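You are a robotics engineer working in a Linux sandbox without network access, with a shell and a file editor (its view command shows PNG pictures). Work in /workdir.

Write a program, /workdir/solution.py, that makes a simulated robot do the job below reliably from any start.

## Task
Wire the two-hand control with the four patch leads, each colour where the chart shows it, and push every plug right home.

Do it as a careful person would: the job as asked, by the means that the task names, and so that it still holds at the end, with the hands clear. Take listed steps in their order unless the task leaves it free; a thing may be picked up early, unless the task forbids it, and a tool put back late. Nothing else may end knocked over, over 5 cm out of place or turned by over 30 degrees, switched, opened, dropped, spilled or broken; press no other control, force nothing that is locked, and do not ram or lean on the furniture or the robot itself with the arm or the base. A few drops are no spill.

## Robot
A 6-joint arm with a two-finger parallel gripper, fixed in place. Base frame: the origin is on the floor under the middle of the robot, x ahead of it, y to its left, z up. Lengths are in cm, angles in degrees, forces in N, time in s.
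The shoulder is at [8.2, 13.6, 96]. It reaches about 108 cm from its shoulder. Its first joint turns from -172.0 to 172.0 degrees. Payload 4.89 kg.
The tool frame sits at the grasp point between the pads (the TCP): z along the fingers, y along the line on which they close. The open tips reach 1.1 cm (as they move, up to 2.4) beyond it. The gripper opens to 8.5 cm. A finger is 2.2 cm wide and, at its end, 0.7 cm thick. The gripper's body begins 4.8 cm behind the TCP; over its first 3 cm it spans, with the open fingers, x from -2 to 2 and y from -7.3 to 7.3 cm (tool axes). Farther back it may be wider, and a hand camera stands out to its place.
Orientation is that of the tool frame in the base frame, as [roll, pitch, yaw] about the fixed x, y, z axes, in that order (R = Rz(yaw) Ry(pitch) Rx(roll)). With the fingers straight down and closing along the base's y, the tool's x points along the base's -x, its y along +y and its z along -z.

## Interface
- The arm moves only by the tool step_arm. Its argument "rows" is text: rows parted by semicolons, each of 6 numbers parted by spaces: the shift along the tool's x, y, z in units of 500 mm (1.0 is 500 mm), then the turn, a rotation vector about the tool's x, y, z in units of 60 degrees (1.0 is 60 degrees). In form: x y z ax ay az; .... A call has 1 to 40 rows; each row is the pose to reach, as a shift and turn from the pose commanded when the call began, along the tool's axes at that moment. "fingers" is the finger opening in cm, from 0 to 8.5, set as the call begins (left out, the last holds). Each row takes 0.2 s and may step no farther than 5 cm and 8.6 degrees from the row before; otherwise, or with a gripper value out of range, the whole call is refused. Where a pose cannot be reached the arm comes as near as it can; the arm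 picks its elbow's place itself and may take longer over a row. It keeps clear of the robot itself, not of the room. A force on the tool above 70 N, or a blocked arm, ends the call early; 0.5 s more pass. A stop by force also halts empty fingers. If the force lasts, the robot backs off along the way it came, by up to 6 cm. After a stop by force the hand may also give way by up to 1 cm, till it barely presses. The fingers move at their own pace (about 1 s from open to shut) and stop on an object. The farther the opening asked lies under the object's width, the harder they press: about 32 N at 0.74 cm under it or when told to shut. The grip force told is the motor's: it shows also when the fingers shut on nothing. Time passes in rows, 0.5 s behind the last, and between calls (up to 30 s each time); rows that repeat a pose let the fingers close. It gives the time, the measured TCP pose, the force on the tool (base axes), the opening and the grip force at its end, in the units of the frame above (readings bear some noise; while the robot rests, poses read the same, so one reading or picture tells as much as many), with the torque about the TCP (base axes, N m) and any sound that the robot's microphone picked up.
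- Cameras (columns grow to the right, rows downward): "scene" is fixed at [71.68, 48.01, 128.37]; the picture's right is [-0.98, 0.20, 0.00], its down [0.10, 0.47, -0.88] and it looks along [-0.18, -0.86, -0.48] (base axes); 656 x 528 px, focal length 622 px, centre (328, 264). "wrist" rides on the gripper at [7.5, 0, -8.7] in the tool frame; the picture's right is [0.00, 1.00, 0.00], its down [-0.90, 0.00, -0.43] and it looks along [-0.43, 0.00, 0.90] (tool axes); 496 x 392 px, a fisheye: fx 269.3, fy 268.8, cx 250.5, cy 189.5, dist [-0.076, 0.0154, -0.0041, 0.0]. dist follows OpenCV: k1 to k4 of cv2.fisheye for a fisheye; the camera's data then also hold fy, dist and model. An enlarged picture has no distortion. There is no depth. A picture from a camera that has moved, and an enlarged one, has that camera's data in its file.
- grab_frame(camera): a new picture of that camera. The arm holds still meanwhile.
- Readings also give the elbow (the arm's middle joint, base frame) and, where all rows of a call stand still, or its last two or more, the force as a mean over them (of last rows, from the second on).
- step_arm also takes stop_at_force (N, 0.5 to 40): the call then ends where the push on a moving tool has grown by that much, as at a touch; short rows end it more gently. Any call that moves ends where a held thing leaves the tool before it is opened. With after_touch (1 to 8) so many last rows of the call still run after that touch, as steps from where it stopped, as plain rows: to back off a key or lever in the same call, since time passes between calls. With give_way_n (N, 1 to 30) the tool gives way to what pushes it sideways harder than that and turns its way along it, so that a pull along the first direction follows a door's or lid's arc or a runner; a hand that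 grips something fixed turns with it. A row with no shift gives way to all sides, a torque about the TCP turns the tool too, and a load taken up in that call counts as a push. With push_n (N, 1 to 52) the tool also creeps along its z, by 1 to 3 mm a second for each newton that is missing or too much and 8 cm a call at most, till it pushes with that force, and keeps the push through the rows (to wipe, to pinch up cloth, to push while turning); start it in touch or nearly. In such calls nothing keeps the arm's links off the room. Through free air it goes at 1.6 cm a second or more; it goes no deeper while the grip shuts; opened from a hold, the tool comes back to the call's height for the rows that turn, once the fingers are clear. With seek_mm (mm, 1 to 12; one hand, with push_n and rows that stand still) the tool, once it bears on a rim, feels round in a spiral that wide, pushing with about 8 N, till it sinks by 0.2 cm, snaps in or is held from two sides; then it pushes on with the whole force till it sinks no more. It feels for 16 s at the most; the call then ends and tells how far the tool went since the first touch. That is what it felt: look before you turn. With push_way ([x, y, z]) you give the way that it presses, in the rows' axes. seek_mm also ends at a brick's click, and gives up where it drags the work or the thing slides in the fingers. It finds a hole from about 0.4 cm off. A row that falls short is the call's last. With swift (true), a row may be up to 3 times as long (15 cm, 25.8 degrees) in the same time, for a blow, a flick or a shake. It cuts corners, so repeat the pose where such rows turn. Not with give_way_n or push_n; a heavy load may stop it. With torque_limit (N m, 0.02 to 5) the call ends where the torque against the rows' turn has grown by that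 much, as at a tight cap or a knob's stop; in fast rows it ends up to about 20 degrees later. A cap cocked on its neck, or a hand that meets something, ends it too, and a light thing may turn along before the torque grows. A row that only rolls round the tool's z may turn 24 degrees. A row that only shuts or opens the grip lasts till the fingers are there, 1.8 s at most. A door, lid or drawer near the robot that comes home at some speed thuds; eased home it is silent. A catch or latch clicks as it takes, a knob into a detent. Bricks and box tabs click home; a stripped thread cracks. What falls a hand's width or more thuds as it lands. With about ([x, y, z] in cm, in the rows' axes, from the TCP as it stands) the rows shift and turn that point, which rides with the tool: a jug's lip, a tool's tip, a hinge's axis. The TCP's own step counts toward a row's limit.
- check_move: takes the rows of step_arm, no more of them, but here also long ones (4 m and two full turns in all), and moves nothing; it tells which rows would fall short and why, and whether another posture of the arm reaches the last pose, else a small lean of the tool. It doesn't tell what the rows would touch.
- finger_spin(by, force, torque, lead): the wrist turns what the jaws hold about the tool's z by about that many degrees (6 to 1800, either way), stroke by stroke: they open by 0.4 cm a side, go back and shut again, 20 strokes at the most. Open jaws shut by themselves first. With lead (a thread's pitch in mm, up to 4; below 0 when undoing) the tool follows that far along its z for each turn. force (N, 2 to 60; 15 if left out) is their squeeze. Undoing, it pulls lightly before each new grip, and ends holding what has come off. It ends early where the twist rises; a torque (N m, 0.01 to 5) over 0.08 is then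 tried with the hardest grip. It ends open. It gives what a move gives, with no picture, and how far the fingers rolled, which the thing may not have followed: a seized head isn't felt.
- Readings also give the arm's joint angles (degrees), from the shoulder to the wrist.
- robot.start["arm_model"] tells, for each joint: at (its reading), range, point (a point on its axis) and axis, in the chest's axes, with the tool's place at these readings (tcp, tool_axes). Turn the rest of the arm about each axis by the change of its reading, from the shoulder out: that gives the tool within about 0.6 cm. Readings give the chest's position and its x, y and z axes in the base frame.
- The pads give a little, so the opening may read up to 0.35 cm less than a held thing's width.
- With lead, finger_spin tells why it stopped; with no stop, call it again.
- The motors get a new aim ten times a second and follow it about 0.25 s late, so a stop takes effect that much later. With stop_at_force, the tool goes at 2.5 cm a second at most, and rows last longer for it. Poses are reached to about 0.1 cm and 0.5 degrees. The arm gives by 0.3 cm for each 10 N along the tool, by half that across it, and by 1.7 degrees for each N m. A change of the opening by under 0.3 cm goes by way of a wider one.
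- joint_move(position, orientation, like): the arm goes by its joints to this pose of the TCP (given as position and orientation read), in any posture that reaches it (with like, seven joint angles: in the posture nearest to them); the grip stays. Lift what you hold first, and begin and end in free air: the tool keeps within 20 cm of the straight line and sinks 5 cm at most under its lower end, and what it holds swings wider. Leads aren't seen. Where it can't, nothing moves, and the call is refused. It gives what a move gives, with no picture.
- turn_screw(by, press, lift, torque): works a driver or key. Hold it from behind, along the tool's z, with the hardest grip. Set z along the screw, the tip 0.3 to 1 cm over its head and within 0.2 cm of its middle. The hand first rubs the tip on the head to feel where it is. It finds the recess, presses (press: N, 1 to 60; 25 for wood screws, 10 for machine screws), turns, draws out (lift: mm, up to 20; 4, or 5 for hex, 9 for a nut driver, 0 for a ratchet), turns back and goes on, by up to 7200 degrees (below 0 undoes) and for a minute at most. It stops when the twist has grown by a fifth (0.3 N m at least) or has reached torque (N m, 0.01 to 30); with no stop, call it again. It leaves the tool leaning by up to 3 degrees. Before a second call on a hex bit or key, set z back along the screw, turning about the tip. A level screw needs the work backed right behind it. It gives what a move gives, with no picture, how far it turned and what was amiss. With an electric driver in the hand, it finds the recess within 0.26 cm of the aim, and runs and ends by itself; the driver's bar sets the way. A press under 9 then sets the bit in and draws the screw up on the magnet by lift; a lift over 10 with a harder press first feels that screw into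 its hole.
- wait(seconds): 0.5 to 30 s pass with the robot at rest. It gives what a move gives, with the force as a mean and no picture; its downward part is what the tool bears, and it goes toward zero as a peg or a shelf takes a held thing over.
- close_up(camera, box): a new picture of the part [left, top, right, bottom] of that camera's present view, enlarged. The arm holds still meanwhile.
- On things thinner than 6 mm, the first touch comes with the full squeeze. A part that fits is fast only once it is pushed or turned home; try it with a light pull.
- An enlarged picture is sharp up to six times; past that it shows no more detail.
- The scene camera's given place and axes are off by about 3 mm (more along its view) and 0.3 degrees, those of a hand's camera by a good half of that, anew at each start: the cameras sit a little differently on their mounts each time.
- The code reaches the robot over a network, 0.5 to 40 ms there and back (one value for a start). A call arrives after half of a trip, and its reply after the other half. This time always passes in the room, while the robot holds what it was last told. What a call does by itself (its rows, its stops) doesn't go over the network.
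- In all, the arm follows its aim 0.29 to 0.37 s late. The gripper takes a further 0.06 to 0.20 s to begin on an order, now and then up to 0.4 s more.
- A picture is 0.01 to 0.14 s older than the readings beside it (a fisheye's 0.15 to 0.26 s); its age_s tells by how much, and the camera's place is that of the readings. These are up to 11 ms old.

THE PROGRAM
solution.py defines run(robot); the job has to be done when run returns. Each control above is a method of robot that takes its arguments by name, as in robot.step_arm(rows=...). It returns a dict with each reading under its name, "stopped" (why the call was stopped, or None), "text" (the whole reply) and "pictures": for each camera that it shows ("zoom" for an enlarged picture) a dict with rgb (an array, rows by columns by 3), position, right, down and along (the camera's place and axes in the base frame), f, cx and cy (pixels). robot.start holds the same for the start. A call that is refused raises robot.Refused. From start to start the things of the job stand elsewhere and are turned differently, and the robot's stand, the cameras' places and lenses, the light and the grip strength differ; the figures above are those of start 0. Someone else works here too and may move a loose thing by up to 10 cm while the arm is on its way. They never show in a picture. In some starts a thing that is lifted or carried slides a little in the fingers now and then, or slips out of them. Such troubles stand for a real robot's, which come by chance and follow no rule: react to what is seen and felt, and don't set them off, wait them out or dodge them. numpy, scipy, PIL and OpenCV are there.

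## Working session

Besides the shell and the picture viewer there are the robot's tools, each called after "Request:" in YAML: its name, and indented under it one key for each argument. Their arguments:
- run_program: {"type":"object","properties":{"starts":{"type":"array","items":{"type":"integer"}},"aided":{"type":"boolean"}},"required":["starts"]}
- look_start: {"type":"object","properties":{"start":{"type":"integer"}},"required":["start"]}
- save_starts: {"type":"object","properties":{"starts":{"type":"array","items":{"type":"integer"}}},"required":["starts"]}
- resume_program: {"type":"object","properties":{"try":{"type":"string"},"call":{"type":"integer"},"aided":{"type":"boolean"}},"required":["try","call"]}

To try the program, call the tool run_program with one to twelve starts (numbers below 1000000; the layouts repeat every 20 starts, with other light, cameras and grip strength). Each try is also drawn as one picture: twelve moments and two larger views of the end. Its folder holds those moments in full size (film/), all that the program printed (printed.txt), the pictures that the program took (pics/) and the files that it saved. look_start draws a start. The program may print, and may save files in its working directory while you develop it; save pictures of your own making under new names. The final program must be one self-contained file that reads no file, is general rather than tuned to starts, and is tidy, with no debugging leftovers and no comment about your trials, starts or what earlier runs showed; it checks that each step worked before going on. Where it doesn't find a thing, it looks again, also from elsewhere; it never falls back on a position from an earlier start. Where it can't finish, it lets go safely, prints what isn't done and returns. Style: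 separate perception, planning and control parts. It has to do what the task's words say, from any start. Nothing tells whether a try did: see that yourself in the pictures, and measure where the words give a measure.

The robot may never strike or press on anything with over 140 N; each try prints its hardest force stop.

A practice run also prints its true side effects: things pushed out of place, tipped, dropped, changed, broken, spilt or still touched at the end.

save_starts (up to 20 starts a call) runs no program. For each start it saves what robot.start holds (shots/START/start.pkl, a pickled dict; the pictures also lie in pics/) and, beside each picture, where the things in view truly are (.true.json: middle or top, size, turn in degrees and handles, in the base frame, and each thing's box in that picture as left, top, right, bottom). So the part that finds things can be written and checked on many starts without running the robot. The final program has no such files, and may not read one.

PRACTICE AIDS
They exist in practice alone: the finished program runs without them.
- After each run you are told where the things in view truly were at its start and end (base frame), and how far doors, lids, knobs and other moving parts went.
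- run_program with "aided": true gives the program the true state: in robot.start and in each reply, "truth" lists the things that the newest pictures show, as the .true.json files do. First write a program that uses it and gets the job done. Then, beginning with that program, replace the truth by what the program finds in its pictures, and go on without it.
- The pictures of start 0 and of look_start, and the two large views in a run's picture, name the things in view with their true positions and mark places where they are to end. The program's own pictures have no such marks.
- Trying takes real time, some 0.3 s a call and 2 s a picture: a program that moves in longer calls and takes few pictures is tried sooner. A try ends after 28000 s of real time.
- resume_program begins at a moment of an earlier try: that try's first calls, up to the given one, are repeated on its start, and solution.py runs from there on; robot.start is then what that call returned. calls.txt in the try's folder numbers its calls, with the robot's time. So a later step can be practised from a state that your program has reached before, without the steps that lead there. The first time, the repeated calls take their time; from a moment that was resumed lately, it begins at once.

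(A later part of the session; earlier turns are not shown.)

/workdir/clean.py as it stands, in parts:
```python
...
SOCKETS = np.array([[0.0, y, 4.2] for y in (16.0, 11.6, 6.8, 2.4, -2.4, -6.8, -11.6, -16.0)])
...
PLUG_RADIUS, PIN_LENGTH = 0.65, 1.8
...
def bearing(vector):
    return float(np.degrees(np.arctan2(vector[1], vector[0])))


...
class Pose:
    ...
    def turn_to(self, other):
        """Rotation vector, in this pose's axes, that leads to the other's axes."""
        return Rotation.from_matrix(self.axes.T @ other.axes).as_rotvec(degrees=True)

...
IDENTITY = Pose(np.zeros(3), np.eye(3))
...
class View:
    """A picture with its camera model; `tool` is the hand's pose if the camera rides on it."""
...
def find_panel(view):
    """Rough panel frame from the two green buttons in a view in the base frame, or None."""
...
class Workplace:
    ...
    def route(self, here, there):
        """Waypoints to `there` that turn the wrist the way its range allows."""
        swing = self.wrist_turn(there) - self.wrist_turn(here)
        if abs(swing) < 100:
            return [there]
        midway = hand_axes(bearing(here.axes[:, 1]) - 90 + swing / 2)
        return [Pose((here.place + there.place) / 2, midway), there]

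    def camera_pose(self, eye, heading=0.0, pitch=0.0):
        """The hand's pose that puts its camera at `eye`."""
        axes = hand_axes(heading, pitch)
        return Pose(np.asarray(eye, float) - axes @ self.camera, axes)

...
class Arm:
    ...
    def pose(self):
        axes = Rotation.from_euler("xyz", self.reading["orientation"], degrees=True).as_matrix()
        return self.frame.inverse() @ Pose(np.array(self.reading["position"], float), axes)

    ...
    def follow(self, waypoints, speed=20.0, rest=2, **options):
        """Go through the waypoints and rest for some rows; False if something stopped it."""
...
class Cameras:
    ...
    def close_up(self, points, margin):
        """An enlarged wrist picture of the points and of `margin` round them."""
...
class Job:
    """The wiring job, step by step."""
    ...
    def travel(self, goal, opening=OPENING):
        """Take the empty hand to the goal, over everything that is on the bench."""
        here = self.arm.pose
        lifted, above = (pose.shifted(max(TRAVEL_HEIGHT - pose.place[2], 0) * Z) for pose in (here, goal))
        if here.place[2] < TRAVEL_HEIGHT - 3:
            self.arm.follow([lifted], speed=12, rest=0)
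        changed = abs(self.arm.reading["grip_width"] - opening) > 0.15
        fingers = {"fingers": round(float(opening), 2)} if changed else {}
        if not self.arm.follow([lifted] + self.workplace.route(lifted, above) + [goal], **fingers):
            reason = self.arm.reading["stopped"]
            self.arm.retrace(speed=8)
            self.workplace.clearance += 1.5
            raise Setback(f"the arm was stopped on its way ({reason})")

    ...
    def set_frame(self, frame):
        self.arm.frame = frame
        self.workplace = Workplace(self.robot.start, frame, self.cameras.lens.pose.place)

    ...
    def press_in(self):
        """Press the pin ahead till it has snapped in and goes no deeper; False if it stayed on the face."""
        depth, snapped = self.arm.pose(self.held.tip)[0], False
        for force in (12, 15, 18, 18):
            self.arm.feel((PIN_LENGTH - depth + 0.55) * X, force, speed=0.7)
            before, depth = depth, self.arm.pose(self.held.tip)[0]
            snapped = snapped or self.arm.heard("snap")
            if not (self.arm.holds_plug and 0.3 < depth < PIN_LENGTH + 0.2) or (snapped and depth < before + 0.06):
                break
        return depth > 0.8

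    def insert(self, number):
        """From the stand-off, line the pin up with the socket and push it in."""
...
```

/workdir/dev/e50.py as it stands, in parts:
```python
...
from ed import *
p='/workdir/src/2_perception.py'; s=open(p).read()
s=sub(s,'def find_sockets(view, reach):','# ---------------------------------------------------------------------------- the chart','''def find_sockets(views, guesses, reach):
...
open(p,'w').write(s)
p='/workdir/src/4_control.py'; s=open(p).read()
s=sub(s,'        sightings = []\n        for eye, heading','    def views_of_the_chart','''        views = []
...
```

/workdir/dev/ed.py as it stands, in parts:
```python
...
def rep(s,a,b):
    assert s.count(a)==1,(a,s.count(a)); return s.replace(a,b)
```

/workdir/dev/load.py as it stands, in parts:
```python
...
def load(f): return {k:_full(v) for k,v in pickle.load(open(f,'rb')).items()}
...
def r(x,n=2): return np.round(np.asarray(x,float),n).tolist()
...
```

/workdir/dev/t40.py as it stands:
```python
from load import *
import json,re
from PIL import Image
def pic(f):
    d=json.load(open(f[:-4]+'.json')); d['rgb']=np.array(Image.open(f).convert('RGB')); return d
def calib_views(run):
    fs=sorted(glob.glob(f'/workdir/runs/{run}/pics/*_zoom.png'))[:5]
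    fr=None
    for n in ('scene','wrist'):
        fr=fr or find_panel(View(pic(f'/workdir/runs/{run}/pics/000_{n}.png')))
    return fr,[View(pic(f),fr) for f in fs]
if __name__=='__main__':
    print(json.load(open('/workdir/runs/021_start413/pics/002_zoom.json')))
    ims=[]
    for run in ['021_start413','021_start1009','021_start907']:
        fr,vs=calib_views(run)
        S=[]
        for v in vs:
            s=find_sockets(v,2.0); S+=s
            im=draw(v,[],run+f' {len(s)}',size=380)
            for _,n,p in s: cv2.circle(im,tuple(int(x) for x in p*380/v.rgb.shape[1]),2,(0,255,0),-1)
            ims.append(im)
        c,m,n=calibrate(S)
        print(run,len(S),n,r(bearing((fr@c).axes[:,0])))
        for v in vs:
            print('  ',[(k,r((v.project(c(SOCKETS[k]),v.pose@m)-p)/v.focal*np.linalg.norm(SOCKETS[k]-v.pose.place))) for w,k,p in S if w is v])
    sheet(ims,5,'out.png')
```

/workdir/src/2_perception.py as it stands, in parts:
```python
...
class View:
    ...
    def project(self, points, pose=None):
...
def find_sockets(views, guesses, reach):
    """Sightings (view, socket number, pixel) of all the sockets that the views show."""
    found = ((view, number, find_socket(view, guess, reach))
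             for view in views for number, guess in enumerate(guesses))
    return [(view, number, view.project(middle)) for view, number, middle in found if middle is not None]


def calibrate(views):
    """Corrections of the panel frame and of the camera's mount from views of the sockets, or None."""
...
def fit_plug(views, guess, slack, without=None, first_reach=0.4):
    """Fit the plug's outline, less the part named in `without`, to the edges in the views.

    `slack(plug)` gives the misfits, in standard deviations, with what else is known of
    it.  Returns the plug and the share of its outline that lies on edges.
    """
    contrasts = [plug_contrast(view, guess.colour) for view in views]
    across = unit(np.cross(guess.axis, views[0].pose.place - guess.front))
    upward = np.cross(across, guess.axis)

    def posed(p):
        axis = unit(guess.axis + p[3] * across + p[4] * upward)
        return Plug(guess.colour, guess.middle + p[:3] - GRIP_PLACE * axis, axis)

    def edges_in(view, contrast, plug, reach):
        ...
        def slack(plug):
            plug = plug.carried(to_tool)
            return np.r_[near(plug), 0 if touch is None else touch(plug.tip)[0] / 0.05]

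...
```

```bash
cd /workdir/dev; cat > t45.py <<'E'
from t40 import *
for run in sys.argv[1:]:
    fr,vs=calib_views(run)
    c,m=calibrate(vs); S=find_sockets(vs,c(SOCKETS),1.5)
    print(run,len(S),r(bearing((fr@c).axes[:,0])),r(m.place),r(IDENTITY.turn_to(m)))
    for v in vs:
        print('  ',[(k,*r((v.project(c(SOCKETS[k]),v.pose@m)-p)/v.focal*np.linalg.norm(SOCKETS[k]-v.pose.place))) for w,k,p in S if w is v])
E
python3 t45.py 022_start1710 022_start1505 022_start1009 022_start1300; grep '\] seat' ../runs/022_start1710/log.txt | tail -8;  grep '\] socket' ../runs/022_start1710/log.txt
```

```text
022_start1710 37 -45.2 [0.18, -0.01, 0.18] [0.26, -0.2, 0.32]
   [(0, -0.0, -0.05), (1, -0.01, -0.04), (2, -0.0, -0.03), (3, -0.0, -0.03), (4, 0.01, -0.03), (5, 0.0, -0.02), (6, 0.01, -0.02), (7, 0.01, -0.02)]
   [(0, 0.01, -0.02), (1, 0.01, -0.01), (2, 0.01, -0.0), (3, 0.01, 0.01), (4, 0.01, 0.02), (5, 0.01, 0.03), (6, 0.01, 0.05), (7, 0.0, 0.06)]
   [(0, -0.03, 0.09), (1, -0.02, 0.06), (2, -0.0, 0.04), (3, -0.01, 0.01), (4, 0.01, -0.03), (5, -0.01, -0.06), (6, -0.01, -0.12)]
   [(2, -0.0, 0.01), (3, -0.01, 0.01), (4, -0.01, 0.0), (5, -0.02, 0.0), (6, -0.01, 0.0), (7, -0.01, -0.0)]
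   [(0, 0.01, -0.0), (1, 0.0, -0.0), (2, 0.0, 0.0), (3, -0.0, 0.01), (4, 0.0, 0.01), (5, 0.0, 0.02), (6, 0.01, 0.03), (7, 0.02, 0.04)]
022_start1505 37 -44.98 [0.02, -0.05, -0.15] [0.04, 0.12, -0.02]
   [(0, 0.02, 0.01), (1, 0.01, 0.01), (2, 0.01, 0.02), (3, 0.0, 0.02), (4, 0.01, 0.01), (5, -0.0, 0.02), (6, 0.01, 0.02), (7, 0.0, 0.02)]
   [(0, 0.02, -0.0), (1, 0.0, 0.0), (2, -0.0, 0.0), (3, -0.01, 0.0), (4, -0.01, 0.0), (5, -0.01, 0.0), (6, -0.01, -0.0), (7, -0.02, -0.0)]
   [(0, 0.02, -0.0), (1, 0.01, -0.0), (2, 0.01, -0.0), (3, 0.0, -0.0), (4, 0.01, -0.0), (5, 0.0, -0.0), (6, 0.01, -0.01)]
   [(2, 0.0, 0.0), (3, -0.01, 0.0), (4, -0.0, -0.0), (5, -0.01, -0.0), (6, -0.0, -0.0), (7, -0.01, -0.0)]
   [(0, 0.0, -0.02), (1, -0.01, -0.02), (2, -0.0, -0.01), (3, -0.01, -0.01), (4, -0.0, -0.01), (5, -0.01, -0.01), (6, -0.01, -0.0), (7, -0.01, -0.0)]
022_start1009 38 -45.07 [0.13, -0.12, -0.07] [-0.19, -0.2, 0.18]
   [(0, 0.02, 0.02), (1, 0.01, 0.02), (2, 0.01, 0.02), (3, 0.0, 0.02), (4, 0.01, 0.02), (5, -0.0, 0.02), (6, 0.0, 0.02), (7, -0.01, 0.02)]
   [(0, -0.01, -0.01), (1, -0.01, -0.01), (2, 0.0, -0.01), (3, -0.0, -0.01), (4, 0.0, -0.01), (5, -0.0, -0.0), (6, 0.0, -0.0), (7, -0.0, -0.0)]
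   [(0, 0.0, -0.01), (1, -0.01, -0.0), (2, -0.0, -0.01), (3, -0.01, -0.01), (4, -0.0, -0.0), (5, -0.01, 0.0), (6, 0.01, 0.0)]
   [(1, -0.01, 0.02), (2, -0.0, 0.01), (3, -0.0, 0.0), (4, 0.0, -0.01), (5, 0.0, -0.01), (6, 0.01, -0.01), (7, 0.01, -0.02)]
   [(0, 0.0, -0.02), (1, -0.0, -0.02), (2, 0.0, -0.01), (3, -0.0, -0.01), (4, 0.0, -0.0), (5, -0.0, -0.0), (6, 0.0, -0.0), (7, -0.01, 0.0)]
022_start1300 37 -45.02 [0.06, 0.03, -0.0] [0.03, -0.08, 0.08]
   [(0, -0.01, -0.01), (1, -0.02, -0.02), (2, -0.01, -0.02), (3, -0.01, -0.02), (4, 0.0, -0.03), (5, 0.0, -0.02), (6, 0.02, -0.03), (7, 0.02, -0.03)]
   [(0, -0.01, -0.0), (1, -0.01, 0.0), (2, -0.0, 0.0), (3, -0.0, 0.0), (4, 0.0, 0.0), (5, 0.0, 0.0), (6, 0.01, 0.01), (7, 0.01, 0.01)]
   [(0, -0.02, 0.0), (1, -0.02, 0.0), (2, -0.02, 0.0), (3, -0.02, 0.0), (4, -0.01, 0.0), (5, -0.02, 0.01), (6, 0.0, 0.01)]
   [(2, 0.01, 0.0), (3, 0.0, 0.0), (4, 0.01, 0.0), (5, 0.01, 0.01), (6, 0.02, 0.0), (7, 0.03, 0.0)]
   [(0, -0.0, 0.02), (1, -0.01, 0.01), (2, -0.0, 0.01), (3, -0.01, 0.0), (4, 0.01, 0.0), (5, 0.01, -0.0), (6, 0.02, 0.0), (7, 0.03, -0.0)]
[251 506s] seat yellow c[-1.02, 11.58, 4.18] h0 s-0.8 ERR[-0.22, -0.05, -0.2] dh0 ds-0.8 1.0/1
[253 508s] seat red c[-1.0, 6.76, 4.18] h-0 s-0.8 ERR[-0.22, -0.07, -0.2] dh-0 ds-0.8 1.0/1
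[255 510s] seat blue c[-0.98, 2.39, 4.19] h0 s-0.3 ERR[-0.22, -0.05, -0.19] dh-0 ds-0.3 1.0/1
[266 530s] seat blue c[-0.96, 2.38, 4.19] h0 s-0.3 ERR[-0.2, -0.07, -0.19] dh-0 ds-0.3 1.0/1
[268 532s] seat black c[-0.96, -2.41, 4.19] h0 s-0.7 ERR[-0.21, -0.05, -0.19] dh-0 ds-0.7 0.97/1
[270 534s] seat blue c[-0.95, -6.81, 4.19] h-0 s-0.5 ERR[-0.22, -0.06, -0.19] dh-0 ds-0.5 1.0/1
[272 536s] seat yellow c[-0.95, -11.59, 4.19] h-0 s-0.5 ERR[-0.24, -0.03, -0.19] dh0 ds-1.5 1.0/1
[274 538s] seat black c[-0.93, -15.99, 4.19] h-0 s-0.6 ERR[-0.23, -0.05, -0.19] dh-1 ds-1.6 1.0/1
[32 57s] socket [0.0, -0.03, -0.04]
[57 103s] socket [0.0, -0.0, 0.04]
[81 149s] socket [0.0, -0.01, -0.02]
[115 212s] socket [0.0, -0.02, -0.06]
[150 293s] socket [0.0, -0.01, 0.0]
[176 348s] socket [0.0, -0.01, -0.02]
[200 405s] socket [0.0, -0.02, -0.05]
[237 484s] socket [0.0, -0.03, -0.0]
```

```bash
cd /workdir; cat clean.py > solution.py; cat >> solution.py <<'E'

def run(robot):
    job=Job(robot)
    frame=find_panel(View(robot.start["pictures"]["scene"])) or find_panel(View(robot.start["pictures"]["wrist"]))
    job.set_frame(frame); A=[];B=[]
    r=lambda x,n=2:np.round(x,n).tolist()
    for eye, heading, pitch in (((-22, 0, 23), 0, 26), ((-17, 16, 20), -35, 30),((-11, 14, 24), 0, 2), ((-11, -14, 24), 0, 2),((-17, -16, 20), 35, 30)):
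        job.travel(job.workplace.camera_pose(eye, heading, pitch))
        aim = eye[1] - eye[0] * np.tan(np.radians(heading)); p0=job.arm.pose
        A.append(job.cameras.close_up(SOCKETS[abs(SOCKETS[:, 1] - aim) < 17], 3))
        job.arm.reading=robot.wait(seconds=1.5)
        B.append(job.cameras.close_up(SOCKETS[abs(SOCKETS[:, 1] - aim) < 17], 3))
        print('drift',r(job.arm.pose.place-p0.place),r(p0.turn_to(job.arm.pose)),job.arm.reading['joint angles'])
    for vs in (A,B):
        c,m=calibrate(vs); S=find_sockets(vs,c(SOCKETS),1.5); print(r(bearing((frame@c).axes[:,0])))
        print([r(max(np.linalg.norm((v.project(c(SOCKETS[k]),v.pose@m)-p)/v.focal*np.linalg.norm(SOCKETS[k]-v.pose.place)) for w,k,p in S if w is v)) for v in vs])
E
```

```text
(no output)
```

Request:
run_program:
  starts: [1710,1505]
  aided: true

```text
start 1710: the program ran to its end; ended at 26 s after 20 calls; force stops 0; side effects: none; picture: runs/023_start1710/film.png
truly, at the start (base frame, cm): red patch lead middle [35.5, -9.3, 73.8]; red plug middle [45.8, -15.3, 74.6], turned -135.0 degrees; red plug middle [41.6, -19.5, 74.6], turned -135.0 degrees; yellow patch lead middle [59.1, -11.0, 74.3]; yellow plug middle [70.0, -15.8, 74.6], turned -128.0 degrees; yellow plug middle [66.3, -20.5, 74.6], turned -128.0 degrees; black patch lead middle [14.9, -41.5, 74.3]; black plug middle [26.2, -45.4, 74.6], turned -124.0 degrees; black plug middle [22.9, -50.4, 74.6], turned -124.0 degrees; blue patch lead middle [19.4, -62.4, 74.3]; blue plug middle [24.7, -73.1, 74.6], turned -169.0 degrees; blue plug middle [18.8, -74.3, 74.6], turned -169.0 degrees; right hand button middle [33.7, -53.2, 81.6], slid to -0.0 (shut 0.0, open 0.4)
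truly, at the end (base frame, cm): red patch lead middle [35.5, -9.3, 73.8]; red plug middle [45.8, -15.3, 74.6], turned -135.0 degrees; red plug middle [41.6, -19.5, 74.6], turned -135.0 degrees; yellow patch lead middle [59.1, -11.0, 74.3]; yellow plug middle [70.0, -15.8, 74.6], turned -128.0 degrees; yellow plug middle [66.3, -20.5, 74.6], turned -128.0 degrees; black patch lead middle [14.9, -41.5, 74.3]; black plug middle [26.2, -45.4, 74.6], turned -124.0 degrees; black plug middle [22.9, -50.4, 74.6], turned -124.0 degrees; blue patch lead middle [19.4, -62.4, 74.3]; blue plug middle [24.7, -73.1, 74.6], turned -169.0 degrees; blue plug middle [18.8, -74.3, 74.6], turned -169.0 degrees; right hand button middle [33.7, -53.2, 81.6], slid to -0.0 (shut 0.0, open 0.4); left hand button middle [53.2, -33.7, 81.6], slid to -0.0 (shut 0.0, open 0.4); wiring chart middle [63.7, -52.8, 87.3], turned -118.0 degrees
truly, parts that move: right hand button slides from 0 (shut) to 4 (open) mm: -0 at the start, -0 to -0 on the way, -0 at the end; left hand button slides from 0 (shut) to 4 (open) mm: -0 at the start, -0 to -0 on the way, -0 at the end
drift [-0.0, -0.01, 0.0] [0.0, 0.0, 0.0] [-78.7, -13.7, 0.0, 146.5, 154.6, 75.8, -31.2]
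drift [0.01, -0.01, 0.0] [-0.05, -0.0, -0.09] [-47.1, 3.4, 0.0, 140.8, 170.3, 105.9, 29.2]
drift [0.0, 0.0, 0.0] [0.1, 0.0, -0.0] [-49.9, 10.1, 0.0, 119.2, 131.3, 89.7, -4.9]
drift [-0.01, 0.01, 0.0] [0.0, 0.0, 0.0] [-80.5, 13.2, 0.0, 114.4, 129.1, 88.7, -35.5]
drift [0.0, 0.0, 0.0] [0.0, 0.0, 0.0] [-95.4, 1.3, 0.0, 134.4, 138.6, 60.4, -84.6]
-45.02
[0.05, 0.03, 0.02, 0.02, 0.01]
-45.05
[0.02, 0.03, 0.01, 0.02, 0.02]

start 1505: the program ran to its end; ended at 25 s after 20 calls; force stops 0; side effects: none; picture: runs/023_start1505/film.png
truly, at the start (base frame, cm): red patch lead middle [60.6, 0.0, 74.3]; red plug middle [65.6, -10.8, 74.6], turned -170.0 degrees; red plug middle [59.7, -11.8, 74.6], turned -170.0 degrees; yellow patch lead middle [79.0, -0.2, 74.3]; yellow plug middle [87.6, -8.4, 74.6], turned -148.0 degrees; yellow plug middle [82.5, -11.6, 74.6], turned -148.0 degrees; black patch lead middle [30.6, -23.9, 74.1]; black plug middle [41.4, -28.7, 74.6], turned -128.0 degrees; black plug middle [37.7, -33.3, 74.6], turned -128.0 degrees; blue patch lead middle [28.6, -53.5, 74.3]; blue plug middle [40.0, -57.1, 74.6], turned -123.0 degrees; blue plug middle [36.8, -62.1, 74.6], turned -123.0 degrees; left hand button middle [70.8, -23.1, 81.6], slid to -0.0 (shut 0.0, open 0.4); right hand button middle [51.3, -42.6, 81.6], slid to -0.0 (shut 0.0, open 0.4)
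truly, at the end (base frame, cm): red patch lead middle [60.6, 0.0, 74.3]; red plug middle [65.6, -10.8, 74.6], turned -170.0 degrees; red plug middle [59.7, -11.8, 74.6], turned -170.0 degrees; yellow patch lead middle [79.0, -0.2, 74.3]; yellow plug middle [87.6, -8.4, 74.6], turned -148.0 degrees; yellow plug middle [82.5, -11.6, 74.6], turned -148.0 degrees; black patch lead middle [30.6, -23.9, 74.1]; black plug middle [41.4, -28.7, 74.6], turned -128.0 degrees; black plug middle [37.7, -33.3, 74.6], turned -128.0 degrees; blue patch lead middle [28.6, -53.5, 74.3]; blue plug middle [40.0, -57.1, 74.6], turned -123.0 degrees; blue plug middle [36.8, -62.1, 74.6], turned -123.0 degrees; right hand button middle [51.3, -42.6, 81.6], slid to -0.0 (shut 0.0, open 0.4); left hand button middle [70.8, -23.1, 81.6], slid to -0.0 (shut 0.0, open 0.4); wiring chart middle [78.6, -47.9, 87.3], turned -129.0 degrees
truly, parts that move: left hand button slides from 0 (shut) to 4 (open) mm: -0 at the start, -0 to -0 on the way, -0 at the end; right hand button slides from 0 (shut) to 4 (open) mm: -0 at the start, -0 to -0 on the way, -0 at the end
drift [0.0, 0.0, 0.0] [-0.04, -0.0, -0.09] [-42.1, 1.0, 0.0, 136.7, 163.7, 91.3, 2.5]
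drift [0.0, 0.0, 0.0] [-0.05, 0.0, -0.09] [-21.2, 17.3, 0.0, 119.8, 153.8, 115.0, 54.9]
drift [-0.01, 0.01, 0.0] [0.0, 0.0, 0.0] [-29.0, 23.5, 0.0, 100.7, 126.1, 90.5, 16.2]
drift [0.0, 0.0, 0.0] [0.0, 0.0, 0.0] [-58.1, 14.9, 0.0, 113.3, 130.3, 89.5, -13.4]
drift [0.0, 0.0, 0.0] [0.0, 0.0, 0.0] [-66.8, 4.0, 0.0, 137.2, 158.8, 65.5, -53.0]
-44.95
[0.02, 0.03, 0.04, 0.01, 0.03]
-44.96
[0.02, 0.03, 0.04, 0.01, 0.03]
```

```bash
cd /workdir; for f in $(ls runs/022_start1710/pics/*_zoom.json | head -5) $(ls runs/023_start1710/pics/*_zoom.json | sed -n '5,6p'); do python3 -c "import json,sys; print('$f'[5:],json.load(open('$f')))"; done; sed -n 1,10p runs/022_start1710/calls.txt | tr '\n' ';'; echo;  sed -n 1,12p runs/023_start1710/calls.txt | tr '\n' ';'
```

```text
022_start1710/pics/002_zoom.json {'position': [24.47, -24.75, 97.14], 'right': [0.7031, 0.7111, -0.0013], 'down': [0.445, -0.4387, 0.7807], 'along': [0.5546, -0.5495, -0.6249], 'f': 276.9, 'cx': 253.7, 'cy': 269.6, 'age_s': 0.197}
022_start1710/pics/005_zoom.json {'position': [39.43, -17.41, 93.82], 'right': [0.985, 0.1723, 0.0017], 'down': [0.0959, -0.556, 0.8256], 'along': [0.1433, -0.8131, -0.5642], 'f': 358.9, 'cx': 229.7, 'cy': 292.2, 'age_s': 0.214}
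022_start1710/pics/007_zoom.json {'position': [42.01, -22.96, 97.6], 'right': [0.7034, 0.7108, 0.0025], 'down': [0.6311, -0.6261, 0.458], 'along': [0.3272, -0.3207, -0.889], 'f': 334.4, 'cx': 401.6, 'cy': 225.6, 'age_s': 0.221}
022_start1710/pics/010_zoom.json {'position': [22.58, -42.82, 97.91], 'right': [0.7079, 0.7063, 0.0006], 'down': [0.6256, -0.6275, 0.4636], 'along': [0.3279, -0.3279, -0.886], 'f': 343.6, 'cx': 97.4, 'cy': 242.7, 'age_s': 0.194}
022_start1710/pics/012_zoom.json {'position': [16.67, -39.68, 93.63], 'right': [0.1707, 0.9854, 0.001], 'down': [0.5577, -0.0974, 0.8243], 'along': [0.8124, -0.1401, -0.5661], 'f': 362.8, 'cx': 275.3, 'cy': 282.3, 'age_s': 0.2}
023_start1710/pics/012_zoom.json {'position': [42.03, -22.91, 97.55], 'right': [0.7066, 0.7076, 0.0031], 'down': [0.6272, -0.6283, 0.4601], 'along': [0.3275, -0.3232, -0.8879], 'f': 334.4, 'cx': 401.6, 'cy': 225.6, 'age_s': 0.202}
023_start1710/pics/014_zoom.json {'position': [42.03, -22.91, 97.55], 'right': [0.7066, 0.7076, 0.0029], 'down': [0.6272, -0.6283, 0.4603], 'along': [0.3275, -0.3235, -0.8878], 'f': 334.4, 'cx': 401.6, 'cy': 225.6, 'age_s': 0.208}
1 4.4 s step_arm;2 4.4 s close_up;3 6.9 s step_arm;4 7.0 s close_up;5 9.7 s step_arm;6 9.7 s close_up;7 12.6 s step_arm;8 12.7 s close_up;9 15.4 s step_arm;10 15.4 s close_up;
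1 4.5 s step_arm;2 4.6 s close_up;3 6.6 s wait;4 6.7 s close_up;5 9.2 s step_arm;6 9.2 s close_up;7 11.2 s wait;8 11.3 s close_up;9 14.0 s step_arm;10 14.0 s close_up;11 16.1 s wait;12 16.1 s close_up;
```

```bash
cd /workdir; python3 - <<'E'
import sys; sys.path.insert(0,'/workdir/dev')
from ed import *
p='/workdir/src/4_control.py'; s=open(p).read()
s=rep(s,'''        if not self.arm.follow([lifted] + self.workplace.route(lifted, above) + [goal], **fingers):
''','''        if not self.arm.follow([lifted, *self.workplace.route(lifted, above), goal], rest=3, **fingers):
''')
s=rep(s,'''            if not (self.arm.holds_plug and 0.3 < depth < PIN_LENGTH + 0.2) or (snapped and depth < before + 0.06):
                break
''','''            at_its_stop = snapped and depth < before + 0.06
            if at_its_stop or not self.arm.holds_plug or not 0.3 < depth < PIN_LENGTH + 0.2:
                break
''')
open(p,'w').write(s)
p='/workdir/src/2_perception.py'; s=open(p).read()
s=rep(s,'''    `slack(plug)` gives the misfits, in standard deviations, with what else is known of
    it.  Returns the plug and the share of its outline that lies on edges.
''','''    `slack(plug)` gives the misfits, in standard deviations, with what else is known of
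    it.  Edges are sought within `first_reach` of the guess, then ever more narrowly.
    Returns the plug and the share of its outline that lies on edges.
''')
open(p,'w').write(s)
E
sh mk.sh clean; cmp clean.py solution.py; python3 -m pyflakes solution.py 2>&1 | head; awk '{ if (length($0)>m) m=length($0) } END {print m}' solution.py; grep -n -i -E "truth|pickle|open\(|debug|trial|start [0-9]" solution.py; md5sum solution.py
```

```text
python3.13: No module named pyflakes
112
03fded33b06d5d2405275b2a155cc403  solution.py
```

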